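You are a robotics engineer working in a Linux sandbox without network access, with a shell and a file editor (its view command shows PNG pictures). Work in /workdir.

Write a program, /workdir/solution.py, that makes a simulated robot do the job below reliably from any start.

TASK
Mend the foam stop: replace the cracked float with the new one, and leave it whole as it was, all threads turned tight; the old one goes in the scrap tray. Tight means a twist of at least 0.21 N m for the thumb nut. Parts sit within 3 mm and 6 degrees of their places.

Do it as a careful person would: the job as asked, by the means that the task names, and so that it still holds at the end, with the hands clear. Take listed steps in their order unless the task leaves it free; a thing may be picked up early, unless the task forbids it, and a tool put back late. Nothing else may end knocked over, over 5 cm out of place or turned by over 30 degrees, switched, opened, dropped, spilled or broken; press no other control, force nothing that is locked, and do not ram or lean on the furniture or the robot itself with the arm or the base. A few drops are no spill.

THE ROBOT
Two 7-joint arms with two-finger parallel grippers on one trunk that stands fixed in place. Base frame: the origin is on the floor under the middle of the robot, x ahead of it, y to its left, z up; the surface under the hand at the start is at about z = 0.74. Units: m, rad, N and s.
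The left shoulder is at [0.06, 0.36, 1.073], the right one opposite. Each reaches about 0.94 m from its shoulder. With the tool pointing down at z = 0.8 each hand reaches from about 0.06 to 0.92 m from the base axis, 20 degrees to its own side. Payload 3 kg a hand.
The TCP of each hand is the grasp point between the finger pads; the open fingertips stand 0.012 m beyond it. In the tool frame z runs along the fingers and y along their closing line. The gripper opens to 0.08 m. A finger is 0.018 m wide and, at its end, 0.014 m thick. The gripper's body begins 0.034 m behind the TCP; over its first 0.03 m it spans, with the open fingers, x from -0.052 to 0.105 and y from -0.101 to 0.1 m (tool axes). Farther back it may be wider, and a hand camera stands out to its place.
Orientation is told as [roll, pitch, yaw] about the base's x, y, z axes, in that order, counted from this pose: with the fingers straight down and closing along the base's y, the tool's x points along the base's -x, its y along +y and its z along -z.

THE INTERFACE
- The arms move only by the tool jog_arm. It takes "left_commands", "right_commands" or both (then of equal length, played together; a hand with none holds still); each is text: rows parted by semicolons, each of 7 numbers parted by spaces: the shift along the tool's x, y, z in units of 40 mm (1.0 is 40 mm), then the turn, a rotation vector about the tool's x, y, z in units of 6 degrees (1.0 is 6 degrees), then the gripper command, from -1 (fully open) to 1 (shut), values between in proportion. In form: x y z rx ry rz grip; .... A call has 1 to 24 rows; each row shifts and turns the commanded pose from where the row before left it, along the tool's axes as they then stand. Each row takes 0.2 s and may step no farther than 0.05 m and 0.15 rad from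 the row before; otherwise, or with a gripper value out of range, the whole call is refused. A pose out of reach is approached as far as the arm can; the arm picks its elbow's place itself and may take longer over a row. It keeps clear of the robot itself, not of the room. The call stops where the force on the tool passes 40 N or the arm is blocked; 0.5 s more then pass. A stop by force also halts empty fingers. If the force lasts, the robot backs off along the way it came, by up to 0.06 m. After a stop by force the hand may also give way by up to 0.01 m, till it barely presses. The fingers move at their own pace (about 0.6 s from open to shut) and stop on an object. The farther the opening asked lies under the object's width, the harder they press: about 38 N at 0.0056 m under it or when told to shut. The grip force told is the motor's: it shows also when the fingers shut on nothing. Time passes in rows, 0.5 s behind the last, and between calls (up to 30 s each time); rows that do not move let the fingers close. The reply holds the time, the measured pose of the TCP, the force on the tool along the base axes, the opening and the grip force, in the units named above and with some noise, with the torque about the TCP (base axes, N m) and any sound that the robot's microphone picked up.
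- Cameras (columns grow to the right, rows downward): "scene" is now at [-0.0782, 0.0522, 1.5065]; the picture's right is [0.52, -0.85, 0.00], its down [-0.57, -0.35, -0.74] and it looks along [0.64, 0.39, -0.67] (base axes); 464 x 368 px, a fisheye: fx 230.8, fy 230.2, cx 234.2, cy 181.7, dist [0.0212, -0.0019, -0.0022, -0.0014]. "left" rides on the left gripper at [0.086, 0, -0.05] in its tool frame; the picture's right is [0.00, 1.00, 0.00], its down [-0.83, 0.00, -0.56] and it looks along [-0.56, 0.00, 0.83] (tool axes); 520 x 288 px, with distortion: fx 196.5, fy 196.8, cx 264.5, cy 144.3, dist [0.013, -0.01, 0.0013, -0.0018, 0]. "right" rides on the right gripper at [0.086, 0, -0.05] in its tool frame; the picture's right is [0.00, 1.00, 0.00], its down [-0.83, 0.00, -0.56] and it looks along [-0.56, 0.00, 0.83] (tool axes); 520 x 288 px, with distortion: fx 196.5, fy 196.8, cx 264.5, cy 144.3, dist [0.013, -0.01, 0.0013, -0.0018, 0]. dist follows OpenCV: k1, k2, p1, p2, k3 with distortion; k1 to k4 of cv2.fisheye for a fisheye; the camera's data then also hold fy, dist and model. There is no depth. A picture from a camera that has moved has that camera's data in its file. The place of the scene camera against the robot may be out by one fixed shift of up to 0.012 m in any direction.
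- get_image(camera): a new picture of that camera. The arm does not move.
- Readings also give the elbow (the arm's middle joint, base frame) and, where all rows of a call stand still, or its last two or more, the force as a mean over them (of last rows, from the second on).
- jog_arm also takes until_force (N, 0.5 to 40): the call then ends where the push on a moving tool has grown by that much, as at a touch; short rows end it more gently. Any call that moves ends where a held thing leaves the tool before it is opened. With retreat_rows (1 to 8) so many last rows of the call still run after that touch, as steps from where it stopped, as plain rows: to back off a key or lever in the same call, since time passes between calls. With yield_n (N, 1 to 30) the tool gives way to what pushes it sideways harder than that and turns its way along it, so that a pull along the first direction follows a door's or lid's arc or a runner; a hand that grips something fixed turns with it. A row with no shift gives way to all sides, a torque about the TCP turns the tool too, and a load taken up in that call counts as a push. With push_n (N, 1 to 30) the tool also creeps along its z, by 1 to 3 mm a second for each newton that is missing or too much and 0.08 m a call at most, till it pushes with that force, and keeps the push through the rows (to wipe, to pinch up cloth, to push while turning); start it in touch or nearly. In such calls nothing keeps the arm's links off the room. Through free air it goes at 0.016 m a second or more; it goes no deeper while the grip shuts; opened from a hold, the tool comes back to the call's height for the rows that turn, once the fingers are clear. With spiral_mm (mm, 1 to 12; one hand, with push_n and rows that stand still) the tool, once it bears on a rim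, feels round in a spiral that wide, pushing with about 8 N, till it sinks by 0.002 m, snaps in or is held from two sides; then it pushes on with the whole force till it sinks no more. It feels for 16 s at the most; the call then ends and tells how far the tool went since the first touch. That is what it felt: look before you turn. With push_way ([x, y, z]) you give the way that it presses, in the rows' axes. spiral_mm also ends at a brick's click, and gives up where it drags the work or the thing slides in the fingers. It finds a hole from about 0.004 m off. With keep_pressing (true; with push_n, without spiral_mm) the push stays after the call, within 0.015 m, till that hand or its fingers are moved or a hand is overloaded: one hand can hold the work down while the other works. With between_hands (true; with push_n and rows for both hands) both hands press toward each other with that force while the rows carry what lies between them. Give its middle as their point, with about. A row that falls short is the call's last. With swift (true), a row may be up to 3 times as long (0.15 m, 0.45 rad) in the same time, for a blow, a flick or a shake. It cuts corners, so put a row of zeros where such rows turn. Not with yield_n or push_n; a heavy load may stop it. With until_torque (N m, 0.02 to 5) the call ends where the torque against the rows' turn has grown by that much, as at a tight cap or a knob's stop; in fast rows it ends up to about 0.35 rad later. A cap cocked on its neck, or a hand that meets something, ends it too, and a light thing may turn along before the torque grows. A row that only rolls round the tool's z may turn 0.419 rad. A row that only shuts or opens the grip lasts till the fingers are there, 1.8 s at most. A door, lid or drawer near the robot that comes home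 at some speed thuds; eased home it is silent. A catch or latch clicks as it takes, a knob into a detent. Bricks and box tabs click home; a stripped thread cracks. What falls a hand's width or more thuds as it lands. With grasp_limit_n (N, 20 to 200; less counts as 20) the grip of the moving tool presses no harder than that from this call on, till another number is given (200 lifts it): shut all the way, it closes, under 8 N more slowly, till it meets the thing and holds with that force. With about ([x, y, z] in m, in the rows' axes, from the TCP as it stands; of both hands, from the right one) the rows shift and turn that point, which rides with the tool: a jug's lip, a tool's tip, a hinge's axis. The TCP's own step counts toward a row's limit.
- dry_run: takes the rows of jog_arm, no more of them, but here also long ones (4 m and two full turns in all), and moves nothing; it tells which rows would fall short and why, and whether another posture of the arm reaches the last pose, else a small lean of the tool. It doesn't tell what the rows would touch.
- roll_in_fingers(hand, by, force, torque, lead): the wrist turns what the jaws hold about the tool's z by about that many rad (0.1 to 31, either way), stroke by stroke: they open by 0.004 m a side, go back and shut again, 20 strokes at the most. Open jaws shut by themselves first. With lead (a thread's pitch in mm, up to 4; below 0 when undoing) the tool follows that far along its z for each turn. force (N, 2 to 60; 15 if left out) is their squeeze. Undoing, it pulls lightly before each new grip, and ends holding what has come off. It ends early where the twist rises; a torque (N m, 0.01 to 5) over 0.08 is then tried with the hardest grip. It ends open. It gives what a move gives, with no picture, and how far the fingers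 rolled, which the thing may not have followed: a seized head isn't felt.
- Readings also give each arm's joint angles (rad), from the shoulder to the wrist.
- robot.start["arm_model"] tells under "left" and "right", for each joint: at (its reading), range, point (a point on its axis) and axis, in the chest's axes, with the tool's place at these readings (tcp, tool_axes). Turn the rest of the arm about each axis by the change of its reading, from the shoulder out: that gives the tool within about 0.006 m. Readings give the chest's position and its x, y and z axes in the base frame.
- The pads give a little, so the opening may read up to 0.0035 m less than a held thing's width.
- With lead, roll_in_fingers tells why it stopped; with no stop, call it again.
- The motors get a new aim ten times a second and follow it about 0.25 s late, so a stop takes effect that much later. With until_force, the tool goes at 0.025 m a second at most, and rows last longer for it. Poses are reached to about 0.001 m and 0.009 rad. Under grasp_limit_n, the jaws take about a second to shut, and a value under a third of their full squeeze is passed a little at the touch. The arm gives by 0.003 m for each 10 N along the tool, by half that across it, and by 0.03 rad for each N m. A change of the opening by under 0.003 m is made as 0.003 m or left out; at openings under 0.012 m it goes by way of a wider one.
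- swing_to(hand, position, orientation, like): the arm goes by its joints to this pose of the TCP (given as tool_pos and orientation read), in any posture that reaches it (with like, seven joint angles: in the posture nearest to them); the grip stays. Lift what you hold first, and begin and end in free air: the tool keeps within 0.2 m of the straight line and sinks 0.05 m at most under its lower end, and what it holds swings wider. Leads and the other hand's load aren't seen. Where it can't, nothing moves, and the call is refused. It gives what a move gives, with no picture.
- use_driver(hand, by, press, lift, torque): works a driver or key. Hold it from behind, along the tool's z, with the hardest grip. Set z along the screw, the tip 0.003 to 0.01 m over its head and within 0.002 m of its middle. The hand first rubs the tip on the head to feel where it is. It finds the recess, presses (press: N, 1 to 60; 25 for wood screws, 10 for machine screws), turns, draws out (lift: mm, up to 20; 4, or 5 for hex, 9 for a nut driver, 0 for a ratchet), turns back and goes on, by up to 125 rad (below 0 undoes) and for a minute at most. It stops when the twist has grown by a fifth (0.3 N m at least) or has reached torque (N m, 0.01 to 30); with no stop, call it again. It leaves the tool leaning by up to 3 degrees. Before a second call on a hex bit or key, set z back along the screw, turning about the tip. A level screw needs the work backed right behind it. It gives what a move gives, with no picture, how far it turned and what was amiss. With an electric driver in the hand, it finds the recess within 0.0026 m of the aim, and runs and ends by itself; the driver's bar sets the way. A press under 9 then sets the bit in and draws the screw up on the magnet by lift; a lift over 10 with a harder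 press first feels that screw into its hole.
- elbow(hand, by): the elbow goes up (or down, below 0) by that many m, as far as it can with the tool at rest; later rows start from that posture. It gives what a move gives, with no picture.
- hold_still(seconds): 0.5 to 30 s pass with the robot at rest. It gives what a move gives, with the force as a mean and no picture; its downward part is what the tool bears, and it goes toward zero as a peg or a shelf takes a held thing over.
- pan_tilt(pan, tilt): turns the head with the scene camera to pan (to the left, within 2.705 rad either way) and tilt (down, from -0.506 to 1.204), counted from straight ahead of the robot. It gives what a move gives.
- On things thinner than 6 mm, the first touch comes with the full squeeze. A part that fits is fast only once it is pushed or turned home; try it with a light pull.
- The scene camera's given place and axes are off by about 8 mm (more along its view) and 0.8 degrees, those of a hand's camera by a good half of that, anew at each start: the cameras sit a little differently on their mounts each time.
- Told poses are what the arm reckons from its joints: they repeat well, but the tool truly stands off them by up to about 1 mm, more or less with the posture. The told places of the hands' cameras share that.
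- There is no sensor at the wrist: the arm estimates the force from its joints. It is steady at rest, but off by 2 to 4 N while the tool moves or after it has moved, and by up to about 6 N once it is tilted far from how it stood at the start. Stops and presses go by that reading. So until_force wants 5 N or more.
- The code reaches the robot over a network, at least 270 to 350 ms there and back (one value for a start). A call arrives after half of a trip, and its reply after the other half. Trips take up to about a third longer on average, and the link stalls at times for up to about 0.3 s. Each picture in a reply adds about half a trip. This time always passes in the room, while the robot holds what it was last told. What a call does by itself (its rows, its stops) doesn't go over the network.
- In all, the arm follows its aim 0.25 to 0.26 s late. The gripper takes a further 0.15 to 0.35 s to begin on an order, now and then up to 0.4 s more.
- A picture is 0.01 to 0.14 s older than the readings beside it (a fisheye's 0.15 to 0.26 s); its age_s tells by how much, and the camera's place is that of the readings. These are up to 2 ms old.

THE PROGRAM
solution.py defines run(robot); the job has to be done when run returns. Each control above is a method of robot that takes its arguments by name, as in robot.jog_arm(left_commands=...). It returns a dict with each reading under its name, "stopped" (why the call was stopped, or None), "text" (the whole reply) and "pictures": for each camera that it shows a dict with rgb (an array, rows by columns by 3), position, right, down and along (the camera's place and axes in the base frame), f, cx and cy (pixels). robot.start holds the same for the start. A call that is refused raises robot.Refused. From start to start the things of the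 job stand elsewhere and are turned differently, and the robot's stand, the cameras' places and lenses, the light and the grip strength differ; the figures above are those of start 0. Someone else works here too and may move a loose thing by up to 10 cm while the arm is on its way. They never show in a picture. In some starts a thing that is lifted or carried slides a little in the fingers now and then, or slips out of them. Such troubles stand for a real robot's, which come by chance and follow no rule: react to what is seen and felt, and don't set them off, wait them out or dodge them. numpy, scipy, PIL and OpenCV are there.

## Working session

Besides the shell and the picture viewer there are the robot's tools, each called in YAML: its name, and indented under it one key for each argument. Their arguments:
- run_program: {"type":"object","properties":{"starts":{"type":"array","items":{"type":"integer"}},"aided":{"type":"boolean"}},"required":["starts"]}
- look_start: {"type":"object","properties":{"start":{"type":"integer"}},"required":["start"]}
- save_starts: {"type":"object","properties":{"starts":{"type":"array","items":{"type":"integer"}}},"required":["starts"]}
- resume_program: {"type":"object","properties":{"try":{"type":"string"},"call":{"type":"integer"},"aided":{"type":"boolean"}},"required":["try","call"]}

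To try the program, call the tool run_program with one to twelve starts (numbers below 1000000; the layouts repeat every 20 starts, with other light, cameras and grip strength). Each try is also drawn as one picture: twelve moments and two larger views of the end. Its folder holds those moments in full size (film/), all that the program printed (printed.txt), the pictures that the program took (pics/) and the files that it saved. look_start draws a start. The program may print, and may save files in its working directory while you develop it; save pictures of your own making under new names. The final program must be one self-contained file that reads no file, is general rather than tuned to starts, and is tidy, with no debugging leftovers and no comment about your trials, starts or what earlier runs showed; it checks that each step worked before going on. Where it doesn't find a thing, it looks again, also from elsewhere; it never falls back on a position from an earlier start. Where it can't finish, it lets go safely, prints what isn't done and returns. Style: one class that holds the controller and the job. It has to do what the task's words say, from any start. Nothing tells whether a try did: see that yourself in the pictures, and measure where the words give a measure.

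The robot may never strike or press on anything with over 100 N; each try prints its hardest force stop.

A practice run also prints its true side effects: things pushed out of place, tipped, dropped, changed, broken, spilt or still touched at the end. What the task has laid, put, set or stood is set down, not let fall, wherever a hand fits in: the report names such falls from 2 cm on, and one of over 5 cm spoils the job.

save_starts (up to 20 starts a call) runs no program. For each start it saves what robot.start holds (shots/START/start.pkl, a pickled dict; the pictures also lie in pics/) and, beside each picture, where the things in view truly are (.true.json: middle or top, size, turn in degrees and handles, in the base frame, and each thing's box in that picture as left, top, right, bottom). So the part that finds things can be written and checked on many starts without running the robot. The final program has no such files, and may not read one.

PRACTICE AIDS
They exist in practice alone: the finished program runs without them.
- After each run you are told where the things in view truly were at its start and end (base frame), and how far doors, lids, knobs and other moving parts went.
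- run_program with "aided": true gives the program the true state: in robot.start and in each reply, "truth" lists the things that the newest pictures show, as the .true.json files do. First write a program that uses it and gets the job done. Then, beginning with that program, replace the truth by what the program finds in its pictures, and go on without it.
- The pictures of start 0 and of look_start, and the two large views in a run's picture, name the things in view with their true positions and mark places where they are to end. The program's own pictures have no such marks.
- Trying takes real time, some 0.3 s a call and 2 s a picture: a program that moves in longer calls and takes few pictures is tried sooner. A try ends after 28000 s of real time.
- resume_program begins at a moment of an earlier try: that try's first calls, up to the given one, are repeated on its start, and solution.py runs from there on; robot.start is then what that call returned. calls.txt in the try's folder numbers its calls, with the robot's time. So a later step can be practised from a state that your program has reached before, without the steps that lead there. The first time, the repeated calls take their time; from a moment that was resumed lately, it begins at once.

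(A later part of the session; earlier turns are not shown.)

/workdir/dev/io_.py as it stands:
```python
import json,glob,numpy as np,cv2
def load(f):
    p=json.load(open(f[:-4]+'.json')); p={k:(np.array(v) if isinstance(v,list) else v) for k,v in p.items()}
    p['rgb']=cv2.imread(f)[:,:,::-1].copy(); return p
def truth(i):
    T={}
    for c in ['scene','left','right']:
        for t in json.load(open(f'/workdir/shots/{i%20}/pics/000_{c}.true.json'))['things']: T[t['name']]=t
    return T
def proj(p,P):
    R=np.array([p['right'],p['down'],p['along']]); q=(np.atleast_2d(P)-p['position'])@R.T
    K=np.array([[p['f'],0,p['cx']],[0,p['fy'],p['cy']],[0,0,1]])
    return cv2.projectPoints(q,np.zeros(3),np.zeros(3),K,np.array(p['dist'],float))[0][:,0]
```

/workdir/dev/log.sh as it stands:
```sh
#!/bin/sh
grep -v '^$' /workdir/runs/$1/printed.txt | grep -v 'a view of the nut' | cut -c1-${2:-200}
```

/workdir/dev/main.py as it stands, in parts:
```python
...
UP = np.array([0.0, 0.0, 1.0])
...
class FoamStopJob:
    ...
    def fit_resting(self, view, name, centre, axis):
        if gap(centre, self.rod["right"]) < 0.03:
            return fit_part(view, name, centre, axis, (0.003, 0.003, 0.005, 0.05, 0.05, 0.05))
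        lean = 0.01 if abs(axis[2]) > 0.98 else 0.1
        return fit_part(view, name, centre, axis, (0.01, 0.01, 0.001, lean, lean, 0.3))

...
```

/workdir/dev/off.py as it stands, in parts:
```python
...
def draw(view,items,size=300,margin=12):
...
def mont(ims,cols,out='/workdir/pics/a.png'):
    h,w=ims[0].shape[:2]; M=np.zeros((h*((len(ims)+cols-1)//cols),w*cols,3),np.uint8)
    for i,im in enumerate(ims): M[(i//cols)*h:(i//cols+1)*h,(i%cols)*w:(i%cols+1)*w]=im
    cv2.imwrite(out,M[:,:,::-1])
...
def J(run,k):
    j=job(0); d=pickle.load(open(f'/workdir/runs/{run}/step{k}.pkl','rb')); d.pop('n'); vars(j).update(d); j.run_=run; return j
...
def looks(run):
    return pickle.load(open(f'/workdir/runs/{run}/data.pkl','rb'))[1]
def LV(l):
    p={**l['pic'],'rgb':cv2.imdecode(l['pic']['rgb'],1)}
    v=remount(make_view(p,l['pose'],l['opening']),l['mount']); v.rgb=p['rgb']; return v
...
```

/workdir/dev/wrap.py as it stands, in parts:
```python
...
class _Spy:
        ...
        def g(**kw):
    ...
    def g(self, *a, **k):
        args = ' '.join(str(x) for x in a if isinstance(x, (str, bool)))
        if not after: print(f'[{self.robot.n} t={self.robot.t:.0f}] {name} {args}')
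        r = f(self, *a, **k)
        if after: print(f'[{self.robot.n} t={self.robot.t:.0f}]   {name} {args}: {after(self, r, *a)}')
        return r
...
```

run_program:
  starts: [66,67,68,69,70,71]
  aided: true

```text
start 66: the program ran to its end; ended at 1475 s after 679 calls; force stops 0; side effects: none; picture: runs/020_start66/film.png
truly, at the start (base frame, m): new float middle [0.427, 0.257, 0.759], turned -119.0 degrees; sight tube middle [0.525, 0.15, 0.825], turned -90.0 degrees; chamber head middle [0.525, 0.15, 0.87], turned -90.0 degrees; thumb nut middle [0.525, 0.15, 0.893], turned -90.0 degrees; cracked float middle [0.525, 0.15, 0.812], turned -90.0 degrees; fob scrap top [0.561, -0.041, 0.744], turned -64.0 degrees; scrap tray middle [0.561, -0.041, 0.754], turned -64.0 degrees
truly, at the end (base frame, m):

start 67: the program ran to its end; ended at 1432 s after 686 calls; force stops 0; side effects: none; picture: runs/020_start67/film.png
truly, at the start (base frame, m): new float middle [0.619, 0.286, 0.759], turned -152.0 degrees; sight tube middle [0.625, 0.1, 0.825], turned -90.0 degrees; chamber head middle [0.625, 0.1, 0.87], turned -90.0 degrees; thumb nut middle [0.625, 0.1, 0.893], turned -90.0 degrees; cracked float middle [0.625, 0.1, 0.812], turned -90.0 degrees; fob scrap top [0.747, 0.016, 0.744], turned -97.0 degrees; scrap tray middle [0.747, 0.016, 0.754], turned -97.0 degrees
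truly, at the end (base frame, m): new float middle [0.625, 0.099, 0.812], turned 25.0 degrees; sight tube middle [0.575, -0.104, 0.78], turned 74.0 degrees; chamber head middle [0.499, 0.223, 0.753], turned -97.0 degrees; thumb nut middle [0.477, 0.077, 0.75], turned -91.0 degrees; cracked float middle [0.745, 0.01, 0.763], turned -90.0 degrees; fob scrap top [0.753, 0.014, 0.744], turned -93.0 degrees

start 68: the program ran to its end; ended at 5906 s after 697 calls; force stops 0; side effects: none; picture: runs/020_start68/film.png
truly, at the start (base frame, m): new float middle [0.514, 0.033, 0.759], turned 84.0 degrees; sight tube middle [0.625, 0.1, 0.825], turned -90.0 degrees; chamber head middle [0.625, 0.1, 0.87], turned -90.0 degrees; thumb nut middle [0.625, 0.1, 0.893], turned -90.0 degrees; cracked float middle [0.625, 0.1, 0.812], turned -90.0 degrees; fob scrap top [0.695, -0.059, 0.744], turned -78.0 degrees; scrap tray middle [0.695, -0.059, 0.754], turned -78.0 degrees; leaflet middle [0.88, 0.264, 0.873], turned -90.0 degrees
truly, at the end (base frame, m): new float middle [0.625, 0.1, 0.812], turned -126.0 degrees; sight tube middle [0.625, 0.099, 0.825], turned -46.0 degrees; chamber head middle [0.626, 0.1, 0.87], turned -131.0 degrees; thumb nut middle [0.625, 0.1, 0.893], turned 107.0 degrees; cracked float middle [0.693, -0.06, 0.763], turned -89.0 degrees; fob scrap top [0.695, -0.058, 0.744], turned -78.0 degrees

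start 69: the program ran to its end; ended at 1191 s after 452 calls; force stops 0; side effects: none; picture: runs/020_start69/film.png
truly, at the start (base frame, m): new float middle [0.421, 0.225, 0.759], turned -87.0 degrees; sight tube middle [0.525, 0.15, 0.825], turned -90.0 degrees; chamber head middle [0.525, 0.15, 0.87], turned -90.0 degrees; thumb nut middle [0.525, 0.15, 0.893], turned -90.0 degrees; cracked float middle [0.525, 0.15, 0.812], turned -90.0 degrees; fob scrap top [0.488, -0.101, 0.744], turned -80.0 degrees; scrap tray middle [0.488, -0.101, 0.754], turned -80.0 degrees; leaflet middle [0.81, 0.413, 0.873], turned -73.0 degrees
truly, at the end (base frame, m): new float middle [0.525, 0.151, 0.812], turned -130.0 degrees; sight tube middle [0.525, 0.15, 0.825], turned 138.0 degrees; chamber head middle [0.525, 0.149, 0.87], turned -104.0 degrees; thumb nut middle [0.525, 0.15, 0.893], turned -137.0 degrees; cracked float middle [0.495, -0.102, 0.763], turned 119.0 degrees; fob scrap top [0.488, -0.101, 0.744], turned -80.0 degrees

start 70: the program ran to its end; ended at 1881 s after 1041 calls; force stops 0; side effects: none; picture: runs/020_start70/film.png
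truly, at the start (base frame, m): new float middle [0.675, 0.224, 0.759], turned 122.0 degrees; sight tube middle [0.575, 0.05, 0.825], turned -90.0 degrees; chamber head middle [0.575, 0.05, 0.87], turned -90.0 degrees; thumb nut middle [0.575, 0.05, 0.893], turned -90.0 degrees; cracked float middle [0.575, 0.05, 0.812], turned -90.0 degrees; fob scrap top [0.577, -0.184, 0.744], turned -124.0 degrees
truly, at the end (base frame, m): new float middle [0.576, 0.051, 0.812], turned 105.0 degrees; sight tube middle [0.384, 0.203, 0.78], turned 55.0 degrees; chamber head middle [0.455, -0.091, 0.753], turned -95.0 degrees; thumb nut middle [0.413, 0.035, 0.75], turned -73.0 degrees; cracked float middle [0.574, -0.18, 0.763], turned -110.0 degrees; fob scrap top [0.577, -0.184, 0.744], turned -124.0 degrees

start 71: the program ran to its end; ended at 1628 s after 815 calls; force stops 0; side effects: none; picture: runs/020_start71/film.png
truly, at the start (base frame, m): new float middle [0.655, 0.216, 0.759], turned -23.0 degrees; sight tube middle [0.575, 0.1, 0.825], turned -90.0 degrees; chamber head middle [0.575, 0.1, 0.87], turned -90.0 degrees; thumb nut middle [0.575, 0.1, 0.893], turned -90.0 degrees; cracked float middle [0.575, 0.1, 0.812], turned -90.0 degrees; fob scrap top [0.675, -0.062, 0.744], turned -82.0 degrees; scrap tray middle [0.675, -0.062, 0.754], turned -82.0 degrees
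truly, at the end (base frame, m): new float middle [0.575, 0.099, 0.812], turned -27.0 degrees; sight tube middle [0.575, 0.1, 0.825], turned -31.0 degrees; chamber head middle [0.575, 0.1, 0.87], turned -92.0 degrees; thumb nut middle [0.461, -0.05, 0.756], turned 36.0 degrees; cracked float middle [0.672, -0.06, 0.763], turned -106.0 degrees; fob scrap top [0.675, -0.062, 0.744], turned -82.0 degrees
```

```bash
cd /workdir; for s in 66 67 68 69 70 71; do echo "== $s"; grep -E "PLAN|FAULT|Trying again|Stopped|mended|nip_up|left out|Error|=== step" runs/020_start$s/printed.txt | cut -c1-150 | uniq -c; done
```

```text
== 66
      1 === step 1 at call 0
      1 === step 2 at call 46
      1 === step 3 at call 68
      1 === step 4 at call 87
      1 Trying again: the sight tube has slipped out of the fingers.
      1 === step 5 at call 107
      1 === step 6 at call 133
      1 PLAN {8, 9, 6, 7}
      1 FAULT lay new at [ 0.4591 -0.1822  0.7654  0.     -0.4495  2.0087]
      1 Trying again: the new float has slipped out of the fingers.
      1 Trying again: the new float is not seen where it was.
      2 Trying again: the new float does not stay in one place.
      1 Trying again: the left hand does not reach its aim.
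      2 Trying again: the new float does not stay in one place.
      2 Trying again: the new float does not go onto its seat.
      1 === step 7 at call 378
      1 FAULT lay tube at [ 0.4094 -0.0887  0.7828  0.0005 -0.4475  2.2857]
      1 Trying again: the sight tube has slipped out of the fingers.
     12 Trying again: the sight tube does not go onto its seat.
      1 Stopped: a step has gone wrong too often. Not done: refitting the tube, refitting the head, refitting the nut, tightening the nut.
== 67
      1 === step 1 at call 0
      1 === step 2 at call 46
      1 === step 3 at call 68
      1 === step 4 at call 85
      1 === step 5 at call 102
      1 === step 6 at call 128
      1 PLAN {6, 7}
      1 FAULT lay new at [ 0.5407  0.4412  0.7655 -0.0006 -0.451  -1.6803]
      1 Trying again: the new float has slipped out of the fingers.
      5 Trying again: the new float does not stay in one place.
      2 Trying again: the new float has slipped out of the fingers.
      1 === step 7 at call 346
      1 FAULT lay tube at [ 0.4993 -0.093   0.7826  0.0021 -0.4495  1.6326]
      1 Trying again: the sight tube has slipped out of the fingers.
      2 Trying again: something is in the way to the sight tube.
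      2 Trying again: the sight tube has slipped out of the fingers.
      2 Trying again: the sight tube does not go onto its seat.
      1 Stopped: a step has gone wrong too often. Not done: refitting the tube, refitting the head, refitting the nut, tightening the nut.
== 68
      1 === step 1 at call 0
      1 === step 2 at call 46
      1 === step 3 at call 68
      1 === step 4 at call 85
      1 === step 5 at call 102
      1 === step 6 at call 131
      1 Trying again: something is in the way to the new float.
      1 PLAN {8, 9, 6}
      1 FAULT lay new at [ 0.5641 -0.183   0.7649 -0.001  -0.4525  1.9263]
      1 Trying again: the new float has slipped out of the fingers.
      1 Trying again: the new float does not stay in one place.
      2 Trying again: the new float does not go onto its seat.
      1 === step 7 at call 262
      1 === step 8 at call 283
      1 FAULT lay head at [ 0.4143  0.0532  0.7794 -0.0023  1.1504 -1.4995]
      1 Trying again: the chamber head has slipped out of the fingers.
      1 === step 9 at call 332
      1 FAULT lay nut at [ 0.4559  0.1139  0.7971 -0.0107  1.3495 -1.6026]
      1 Trying again: the thumb nut has slipped out of the fingers.
      1 === step 10 at call 382
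      1 [406 t=1286]   nip_up left: 0.010
      1 [430 t=1648]   nip_up left: 0.123
      1 [454 t=2008]   nip_up left: 0.070
      1 [478 t=2367]   nip_up left: -0.027
      1 [502 t=2728]   nip_up left: 0.097
      1 [527 t=3091]   nip_up left: -0.050
      1 Trying again: the left hand was stopped on its way: stopped in row 7 (left hand): the held thing left the tool; the commanded pose is now the measured
      1 [563 t=3809]   nip_up left: 0.013
      1 Trying again: the thumb nut is not seen on the rod.
      1 Trying again: the left hand was stopped on its way: stopped in row 7 (left hand): the held thing left the tool; the commanded pose is now the measured
      1 [597 t=4450]   nip_up left: 0.090
      1 [621 t=4812]   nip_up left: 0.060
      1 [645 t=5174]   nip_up left: -0.003
      1 [669 t=5537]   nip_up left: 0.040
      1 [693 t=5898]   nip_up left: 0.050
      1 Stopped: a step has gone wrong too often. Not done: tightening the nut.
== 69
      1 === step 1 at call 0
      1 === step 2 at call 46
      1 === step 3 at call 68
      1 === step 4 at call 85
      1 === step 5 at call 104
      1 === step 6 at call 130
      1 PLAN {8, 6, 7}
      1 FAULT lay new at [ 0.6461 -0.2678  0.7656 -0.0004 -0.452   1.7413]
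      1 Trying again: the new float has slipped out of the fingers.
      2 Trying again: the new float does not stay in one place.
      1 Trying again: the new float does not go onto its seat.
      1 === step 7 at call 243
      1 FAULT lay tube at [ 0.6302 -0.0737  0.783  -0.0014 -0.452   1.814 ]
      1 Trying again: the sight tube has slipped out of the fingers.
      3 Trying again: the sight tube does not go onto its seat.
      1 === step 8 at call 364
      1 FAULT lay head at [0.3688 0.1201 0.7797 0.0015 1.153  2.8271]
      1 Trying again: the chamber head has slipped out of the fingers.
      1 === step 9 at call 408
      1 === step 10 at call 430
      1 [448 t=1183]   nip_up left: 0.413
      1 The foam stop is mended, and the cracked float lies in the scrap tray.
== 70
      1 === step 1 at call 0
      1 === step 2 at call 46
      1 === step 3 at call 66
      1 === step 4 at call 83
      1 === step 5 at call 100
      1 === step 6 at call 126
      9 Trying again: the new float is not seen where it was.
      1 PLAN {8, 9, 7}
      1 === step 7 at call 709
      1 FAULT lay tube at [ 0.4091  0.1433  0.7842 -0.0012 -0.453   2.3136]
      1 Trying again: the sight tube has slipped out of the fingers.
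      1 Trying again: something is in the way to the sight tube.
     12 Trying again: the sight tube does not go onto its seat.
      1 Stopped: a step has gone wrong too often. Not done: refitting the tube, refitting the head, refitting the nut, tightening the nut.
== 71
      1 === step 1 at call 0
      1 === step 2 at call 46
      1 === step 3 at call 68
      1 === step 4 at call 85
      1 === step 5 at call 104
      1 === step 6 at call 131
      1 PLAN {8, 9, 6, 7}
      1 FAULT lay new at [ 0.416   0.1462  0.7654  0.     -0.451  -1.863 ]
      1 Trying again: the new float has slipped out of the fingers.
      3 Trying again: the new float does not stay in one place.
      2 Trying again: the right hand does not reach its aim.
      1 Trying again: the new float does not stay in one place.
      1 === step 7 at call 392
      1 FAULT lay tube at [ 0.5161 -0.1082  0.7836  0.     -0.4506  2.3847]
      1 Trying again: the sight tube has slipped out of the fingers.
      1 Trying again: the sight tube does not go onto its seat.
      1 === step 8 at call 473
      1 FAULT lay head at [ 0.5387  0.3061  0.7972  0.      1.3485 -2.2016]
      1 Trying again: the chamber head has slipped out of the fingers.
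      1 === step 9 at call 517
      1 FAULT lay nut at [0.4109 0.0395 0.7973 0.0042 1.352  2.1537]
      1 Trying again: the thumb nut has slipped out of the fingers.
      1 Stopped: a step has gone wrong too often. Not done: refitting the nut, tightening the nut.
```

```bash
cd /workdir && dev/log.sh 020_start70 200 | sed -n '/=== step 1/,/=== step 2/p;/=== step 6/,/=== step 7/p' | grep -v "place to look from" | head -90
```

```text
=== step 1 at call 0
[25 t=30]   calibrate left: 5 views mount [-0.     -0.0049  0.0075 -0.0015 -0.0003  0.0067] rod [0.5755 0.0505 0.7402] err(mm) [0.5 0.5 0.2] tilt 0 yaw -90.0
[46 t=62]   calibrate right: 5 views mount [-0.0007  0.0028  0.0043  0.0008 -0.0011 -0.0008] rod [0.5752 0.0491 0.739 ] err(mm) [ 0.2 -0.9 -1. ] tilt 0 yaw -90.0
[46 t=62]   spot_tray : [ 0.579  -0.184   0.7396] 54 err(mm) [  2.    0.  -14.4] tilt 0 yaw -124.0
[46 t=62]   survey : table 0.7396 pipes 90 new 0.68 [0.6755 0.2222 0.7586] ax [0. 0. 1.] sure False err(mm) [ 0.5 -1.8 -0.4] tilt 0 yaw 122.0
=== step 2 at call 46
=== step 6 at call 126
[126 t=386] pick new True
[129 t=393]   choose the new float: left [ 0.6755  0.2222  0.7656  0.      0.87   -2.5764] cost [0.78] of 29
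Trying again: the new float is not seen where it was.
[132 t=400] recover 
[133 t=403] search new float
[186 t=471] pick new True
[187 t=471]   choose the new float: left [ 0.6745  0.2237  0.7656  0.      0.87   -3.0981] cost [3.06] of 30
Trying again: the new float is not seen where it was.
[190 t=476] recover 
[191 t=479] search new float
[244 t=553] pick new True
[245 t=553]   choose the new float: left [ 0.6745  0.2238  0.7657  0.      0.87   -3.6216] cost [4.5] of 30
Trying again: the new float is not seen where it was.
[248 t=560] recover 
[249 t=562] search new float
[302 t=636] pick new True
[303 t=636]   choose the new float: left [ 0.6748  0.2236  0.7656  0.      0.87   -2.5745] cost [5.61] of 29
Trying again: the new float is not seen where it was.
[306 t=641] recover 
[307 t=644] search new float
[360 t=715] pick new True
[363 t=722]   choose the new float: right [0.6748 0.2237 0.7656 0.     0.87   3.3775] cost [7.28] of 29
Trying again: the new float is not seen where it was.
[367 t=733] recover 
[368 t=736] search new float
[424 t=816] pick new True
[425 t=816]   choose the new float: left [ 0.6745  0.2235  0.7656  0.      0.87   -3.0984] cost [9.06] of 30
Trying again: the new float is not seen where it was.
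[428 t=821] recover 
[429 t=824] search new float
[482 t=896] pick new True
[483 t=896]   choose the new float: left [ 0.6744  0.2238  0.7656  0.      0.87   -3.6216] cost [10.5] of 30
Trying again: the new float is not seen where it was.
[486 t=902] recover 
[487 t=905] search new float
[540 t=981] pick new True
   dry right hand would fall short: row 6, 7, 8, 9 (row 6: the arm is stretched; short by 0.132 m and 0.384 rad; no clear posture reaches the last pose from here)
[544 t=987]   choose the new float: left [ 0.6746  0.2238  0.7656  0.      0.87   -2.5743] cost [11.61] of 30
Trying again: the new float is not seen where it was.
[547 t=995] recover 
[548 t=998] search new float
[601 t=1069] pick new True
   dry right hand would fall short: row 6, 7, 8, 9 (row 6: the arm is stretched; short by 0.131 m and 0.384 rad; no clear posture reaches the last pose from here)
[605 t=1075]   choose the new float: right [0.6746 0.2236 0.7656 0.     0.87   3.3776] cost [13.28] of 30
Trying again: the new float is not seen where it was.
[609 t=1087] recover 
[610 t=1090] search new float
[666 t=1172] pick new True
   dry right hand would fall short: row 6, 7, 8, 9 (row 6: the arm is stretched; short by 0.132 m and 0.384 rad; no clear posture reaches the last pose from here)
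[670 t=1179]   choose the new float: left [ 0.6744  0.2233  0.7656  0.      0.     -0.2189] cost [14.48] of 30
[673 t=1186]   confirm left new: sc 0.52 [0.6758 0.2246 0.7588] ax [0. 0. 1.] sure True err(mm) [ 0.8  0.6 -0.2] tilt 0 yaw 122.0
[675 t=1192]   lower left: by 0.0848 touched False z 0.7658 F [0.4, -0.1, 0.6]
[676 t=1192]   confirm left new: sc 0.56 [0.6755 0.2248 0.7585] ax [0. 0. 1.] sure True err(mm) [ 0.5  0.8 -0.5] tilt 0 yaw 122.0
[679 t=1197]   inspect : new sc 0.43 0.57 c [-0.3188  0.      7.5285] ax [ 0.  0. -1.] err(mm) [ 1.7 -0.3 -1.1] tilt 0 yaw 122.0
PLAN {8, 9, 7}
[679 t=1197] put_on_rod 
[679 t=1197] put_aside 
[680 t=1197]   choose a free place for the new float: left [ 0.5397  0.2241  0.7661  0.      0.     -0.2761] cost [0.9] of 302
[683 t=1202]   inspect : new sc 0.3 0.37 c [-0.3164  0.      7.9416] ax [ 0.  0. -1.] err(mm) [ 2.4 -0.7 -0.8] tilt 0 yaw 119.0
[684 t=1207]   lower left: by 0.0475 touched True z 0.7655 F [-1.3, -0.6, 1.9]
[685 t=1207]   inspect : new sc 0.41 0.44 c [-0.3082  0.      7.3507] ax [ 0.  0. -1.] err(mm) [ 1.7 -0.4 -0.9] tilt 0 yaw 119.0
[685 t=1207] release 
[688 t=1211]   confirm left new: sc 0.5 [0.5408 0.2241 0.7583] ax [0. 0. 1.] sure True err(mm) [ 0.8  0.1 -0.7] tilt 0 yaw 119.0
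[688 t=1211] pick new True
[689 t=1211]   choose the new float: left [0.5408 0.2241 0.7653 0.     0.87   0.51  ] cost [0.5] of 141
[691 t=1216]   confirm left new: sc 0.66 [0.54   0.2244 0.7584] ax [0. 0. 1.] sure True err(mm) [ 0.   0.4 -0.6] tilt 0 yaw 119.0
[693 t=1221]   lower left: by 0.0847 touched False z 0.7654 F [1.9, 1.4, 1.1]
[694 t=1221]   confirm left new: sc 0.45 [0.5398 0.2245 0.7583] ax [0. 0. 1.] sure True err(mm) [-0.2  0.5 -0.7] tilt 0 yaw 119.0
[697 t=1227]   inspect : new sc 0.42 0.43 c [-5.3592  0.      4.9601] ax [ 0.7617  0.     -0.6479] err(mm) [-0.3 -0.1 -0.1] tilt 0 yaw 119.0
[697 t=1227] put_on_rod 
[698 t=1227]   choose the rod: left [ 0.5753  0.0502  0.8195  0.      0.866  -2.1116] cost [0.26] of 20
[702 t=1237]   inspect : new sc 0.14 0.5 c [-4.6295  0.      6.1093] ax [ 0.7617  0.     -0.6479] err(mm) [ 0.1  0.7 -1.3] tilt 0 yaw -31.0
[705 t=1250]   lower left: by 0.1334 touched True z 0.8184 F [0.5, -0.6, -0.6]
[706 t=1250]   inspect : new sc 0.43 0.44 c [-4.266   0.      5.7447] ax [ 0.7617  0.     -0.6479] err(mm) [ 0.   0.7 -0.6] tilt 0 yaw -31.0
[706 t=1250] release 
[709 t=1255]   confirm left new: sc 0.71 [0.5751 0.0488 0.8136] ax [0. 0. 1.] sure True err(mm) [ 0.1 -0.2  1.6] tilt 0 yaw -31.0
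=== step 7 at call 709
```

```bash
cd /workdir && dev/log.sh 020_start68 200 | sed -n '/=== step 6/,/FAULT/p;/=== step 8/,/nip_up/p' | head -130
```

```text
=== step 6 at call 131
[131 t=416] pick new True
[134 t=424]   choose the new float: left [ 0.5148  0.0317  0.7652  0.      0.87   -1.6724] cost [1.7] of 67
[137 t=431]   confirm left new: sc 0.8 [0.5138 0.0323 0.7583] ax [0. 0. 1.] sure True err(mm) [-0.2 -0.7 -0.7] tilt 0 yaw 84.0
[139 t=437]   lower left: by 0.0854 touched True z 0.7862 F [0.0, 0.7, 1.7]
[140 t=438]   lower left: by 0.0209 touched True z 0.7859 F [0.2, -0.2, 2.9]
Trying again: something is in the way to the new float.
[140 t=438] recover 
[141 t=441] pick new True
[144 t=448]   choose the new float: right [0.5138 0.0323 0.7653 0.     0.87   2.2836] cost [2.9] of 67
[147 t=456]   confirm right new: sc 0.67 [0.5135 0.0336 0.7582] ax [0. 0. 1.] sure True err(mm) [-0.5  0.6 -0.8] tilt 0 yaw 84.0
[149 t=461]   lower right: by 0.0847 touched False z 0.7652 F [1.3, -0.4, 0.6]
[150 t=461]   confirm right new: sc 0.9 [0.5129 0.0341 0.7575] ax [0. 0. 1.] sure True err(mm) [-1.1  1.1 -1.5] tilt 0 yaw 84.0
[153 t=467]   inspect : new sc 0.8 0.84 c [-6.6853  0.      5.1449] ax [ 0.7663  0.     -0.6425] err(mm) [-1.2  1.5 -2.1] tilt 0 yaw 84.0
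PLAN {8, 9, 6}
[154 t=467]   choose fault: right [ 0.5639 -0.1827  0.7651  0.     -0.45    1.9245] cost [1.25] of 226
[157 t=476]   lower right: by 0.0395 touched False z 0.7649 F [0.2, -0.1, -0.7]
FAULT lay new at [ 0.5641 -0.183   0.7649 -0.001  -0.4525  1.9263]
=== step 8 at call 283
[283 t=731] pick head True
[287 t=740]   choose the chamber head: left [ 0.541   0.2654  0.7559  0.      0.     -0.456 ] cost [0.33] of 155
[290 t=746]   confirm left head: sc 0.86 [0.5411 0.2656 0.753 ] ax [0. 0. 1.] sure True err(mm) [-0.9 -0.4  0. ] tilt 0 yaw -91.0
[292 t=752]   lower left: by 0.0844 touched False z 0.7557 F [3.1, 0.2, 3.0]
[293 t=752]   confirm left head: sc 0.7 [0.5407 0.2659 0.7524] ax [0. 0. 1.] sure True err(mm) [-1.3 -0.1 -0.6] tilt 0 yaw -91.0
[296 t=757]   inspect : head sc 0.53 0.55 c [ 0.0254 -0.      3.093 ] ax [ 0.003 -0.    -1.   ] err(mm) [-1.3  0.  -0.9] tilt 0 yaw -90.0
[297 t=757]   choose fault: left [ 0.4142  0.0532  0.7793  0.      1.15   -1.495 ] cost [1.37] of 193
[300 t=766]   lower left: by 0.0397 touched False z 0.7794 F [0.1, -0.2, 1.8]
FAULT lay head at [ 0.4143  0.0532  0.7794 -0.0023  1.1504 -1.4995]
Trying again: the chamber head has slipped out of the fingers.
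[303 t=774] recover 
[306 t=780] search chamber head
[307 t=780]   choose a place to look from: left [ 0.4191 -0.0143  0.959   0.      0.3    -1.4988] cost [0.0] of 42
[310 t=783] pick head True
[313 t=790]   choose the chamber head: right [0.4187 0.0919 0.7551 0.     0.     0.6381] cost [1.28] of 150
[316 t=796]   confirm right head: sc 0.87 [0.4181 0.0928 0.7526] ax [0. 0. 1.] sure True err(mm) [-0.9 -0.2 -0.4] tilt 0 yaw -154.0
[318 t=802]   lower right: by 0.0844 touched False z 0.7552 F [-0.3, -0.4, -0.5]
[319 t=802]   confirm right head: sc 0.7 [0.4186 0.0932 0.752 ] ax [0. 0. 1.] sure True err(mm) [-0.4  0.2 -1. ] tilt 0 yaw -154.0
[322 t=807]   inspect : head sc 0.5 0.5 c [-0.1144  0.      3.0205] ax [-0.002  0.    -1.   ] err(mm) [-0.3 -0.4 -1.6] tilt 0 yaw -155.0
[322 t=807] put_on_rod 
[323 t=807]   choose the rod: right [ 0.6242  0.1005  0.8722  0.     -0.002   0.6846] cost [0.45] of 21
[326 t=813]   inspect : head sc 0.49 0.49 c [-0.1154  0.      3.1751] ax [-0.002  0.    -1.   ] err(mm) [-0.6 -0.2 -1. ] tilt 0 yaw -153.0
[328 t=820]   lower right: by 0.0700 touched True z 0.8716 F [-0.8, -0.9, -0.1]
[329 t=820]   inspect : head sc 0.43 0.43 c [-0.1176  0.      2.5968] ax [-0.002  0.    -1.   ] err(mm) [-0.7  0.1 -1. ] tilt 0 yaw -152.0
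[329 t=820] release 
[332 t=824]   confirm right head: sc 0.78 [0.6239 0.1014 0.8693] ax [0. 0. 1.] sure True err(mm) [-1.1  0.4 -0.7] tilt 0 yaw -152.0
=== step 9 at call 332
[332 t=824] pick nut True
[336 t=833]   choose the thumb nut: left [ 0.4767  0.1605  0.7544  0.      0.     -0.4465] cost [0.35] of 152
[339 t=839]   confirm left nut: sc 0.89 [0.4766 0.1604 0.7496] ax [0. 0. 1.] sure True err(mm) [-0.4 -0.6 -0.4] tilt 0 yaw -85.0
[341 t=845]   lower left: by 0.0849 touched False z 0.7544 F [2.5, -0.6, 2.7]
[342 t=845]   confirm left nut: sc 0.66 [0.4759 0.1608 0.7496] ax [0. 0. 1.] sure True err(mm) [-1.1 -0.2 -0.4] tilt 0 yaw -85.0
[345 t=850]   inspect : nut sc 0.71 0.74 c [ 0.5878 -0.      5.0776] ax [-0.004  0.    -1.   ] err(mm) [-1.2  0.2 -0.6] tilt 0 yaw -85.0
[346 t=850]   choose fault: left [ 0.4559  0.1139  0.7973  0.      1.35   -1.5939] cost [1.06] of 202
[350 t=862]   lower left: by 0.0400 touched False z 0.7971 F [0.6, -0.9, 2.7]
FAULT lay nut at [ 0.4559  0.1139  0.7971 -0.0107  1.3495 -1.6026]
Trying again: the thumb nut has slipped out of the fingers.
[353 t=870] recover 
[356 t=876] search thumb nut
[357 t=876]   choose a place to look from: left [ 0.4537  0.0461  0.959   0.      0.3    -1.6031] cost [0.0] of 42
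[360 t=880] pick nut True
[363 t=886]   choose the thumb nut: right [0.4556 0.0804 0.7543 0.     0.     0.5771] cost [0.27] of 154
[366 t=893]   confirm right nut: sc 0.67 [0.4525 0.0796 0.7489] ax [0. 0. 1.] sure True err(mm) [-3.5 -1.4 -1.1] tilt 180 yaw 152.0
[368 t=900]   lower right: by 0.0849 touched False z 0.7538 F [-1.6, -1.0, 0.1]
[369 t=900]   confirm right nut: sc 0.41 [0.4514 0.0792 0.7481] ax [0. 0. 1.] sure True err(mm) [-4.6 -1.8 -1.9] tilt 180 yaw 152.0
[372 t=905]   inspect : nut sc 0.33 0.41 c [0.6887 0.     4.4472] ax [ 0.004 -0.    -1.   ] err(mm) [-3.8 -2.4 -1.9] tilt 180 yaw 152.0
[372 t=905] put_on_rod 
[373 t=905]   choose the rod: right [0.6248 0.101  0.9036 0.     0.004  0.6846] cost [0.48] of 21
[376 t=910]   inspect : nut sc 0.3 0.47 c [-5.4254  0.      9.8062] ax [ 0.004 -0.    -1.   ] err(mm) [ 1.7  0.5 -6.5] tilt 180 yaw 157.0
[378 t=916]   lower right: by 0.0450 touched False z 0.9043 F [3.6, 3.2, -1.1]
[379 t=916]   inspect : nut sc 0.51 0.54 c [-5.4228  0.     10.4543] ax [ 0.004 -0.    -1.   ] err(mm) [ 1.4  0.8 -7.7] tilt 180 yaw 158.0
[379 t=916] release 
[382 t=920]   confirm right nut: sc 0.77 [0.6238 0.1001 0.8877] ax [0. 0. 1.] sure True err(mm) [-1.2  0.1 -5.3] tilt 180 yaw 158.0
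=== step 10 at call 382
[382 t=920] tighten 
[385 t=927]   choose the thumb nut: left [ 0.6247  0.0993  0.8927  0.      0.     -0.4325] cost [0.35] of 42
[389 t=937]   lower left: by 0.0850 touched False z 0.8934 F [1.2, 0.4, 5.0]
[406 t=1286]   nip_up left: 0.010
```

```bash
cd /workdir/dev && cat > t23.py <<'EOF'
from off import *
ims=[]
L=looks('020_start70'); j=J('020_start70',6)
for i,l in enumerate(L):
    if l['n'] in (132,190,367):
        v=LV(l); c=np.array(l['truth']['new']['centre']); f=j.fit_resting(v,'new',c,UP); print(l['n'],f)
        ims+=[v.rgb,np.repeat((v.cues['new']*255).astype(np.uint8)[...,None],3,2),cv2.resize(draw(v,[('new',c,UP)]),(520,288))]
L=looks('020_start68'); j=J('020_start68',9)
for i,l in enumerate(L):
    if l['n'] in (360,366,369):
        v=LV(l); c=np.array(l['truth']['nut']['centre']); f=j.fit_resting(v,'nut',c,-UP); g=j.fit_resting(v,'nut',c,UP); print(l['n'],f,g)
        ims+=[v.rgb,cv2.resize(draw(v,[('nut',f.centre,f.axis)]),(520,288)),cv2.resize(draw(v,[('nut',g.centre,g.axis)]),(520,288))]
mont(ims,3)
j=J('020_start68',6); print({k:p and p.centre for k,p in j.parts.items()}, j.tray.centre)
EOF
python t23.py
```

```text
132 namespace(centre=array([0.6749, 0.2245, 0.7591]), axis=array([0.0003, 0.0001, 1.    ]), score=np.float64(0.3305245794559069))
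190 namespace(centre=array([0.6748, 0.2247, 0.7591]), axis=array([ 0.0004, -0.    ,  1.    ]), score=np.float64(0.29385688671907245))
367 namespace(centre=array([0.675 , 0.2236, 0.759 ]), axis=array([-0.0001, -0.    ,  1.    ]), score=np.float64(0.3075587257069498))
360 namespace(centre=array([0.4555, 0.08  , 0.75  ]), axis=array([ 0.    , -0.0005, -1.    ]), score=np.float64(0.7723364000999118)) namespace(centre=array([0.4557, 0.0805, 0.75  ]), axis=array([-0.    ,  0.0004,  1.    ]), score=np.float64(0.9190457998895489))
366 namespace(centre=array([0.4549, 0.0812, 0.7502]), axis=array([ 0.0019,  0.0009, -1.    ]), score=np.float64(0.6372251266120766)) namespace(centre=array([0.4524, 0.0795, 0.7497]), axis=array([-0.0004, -0.0002,  1.    ]), score=np.float64(0.6058546280838382))
369 namespace(centre=array([0.4549, 0.0815, 0.7495]), axis=array([ 0.0005,  0.0006, -1.    ]), score=np.float64(0.3542851048408155)) namespace(centre=array([0.4499, 0.0785, 0.7497]), axis=array([0.0007, 0.0001, 1.    ]), score=np.float64(0.330438299647233))
{'nut': array([0.4767, 0.1605, 0.7494]), 'head': array([0.541 , 0.2654, 0.7529]), 'tube': array([ 0.4145, -0.0495,  0.7811]), 'old': array([ 0.6926, -0.0589,  0.7624]), 'new': array([0.5148, 0.0317, 0.7582])} [ 0.696  -0.058   0.7393]
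```

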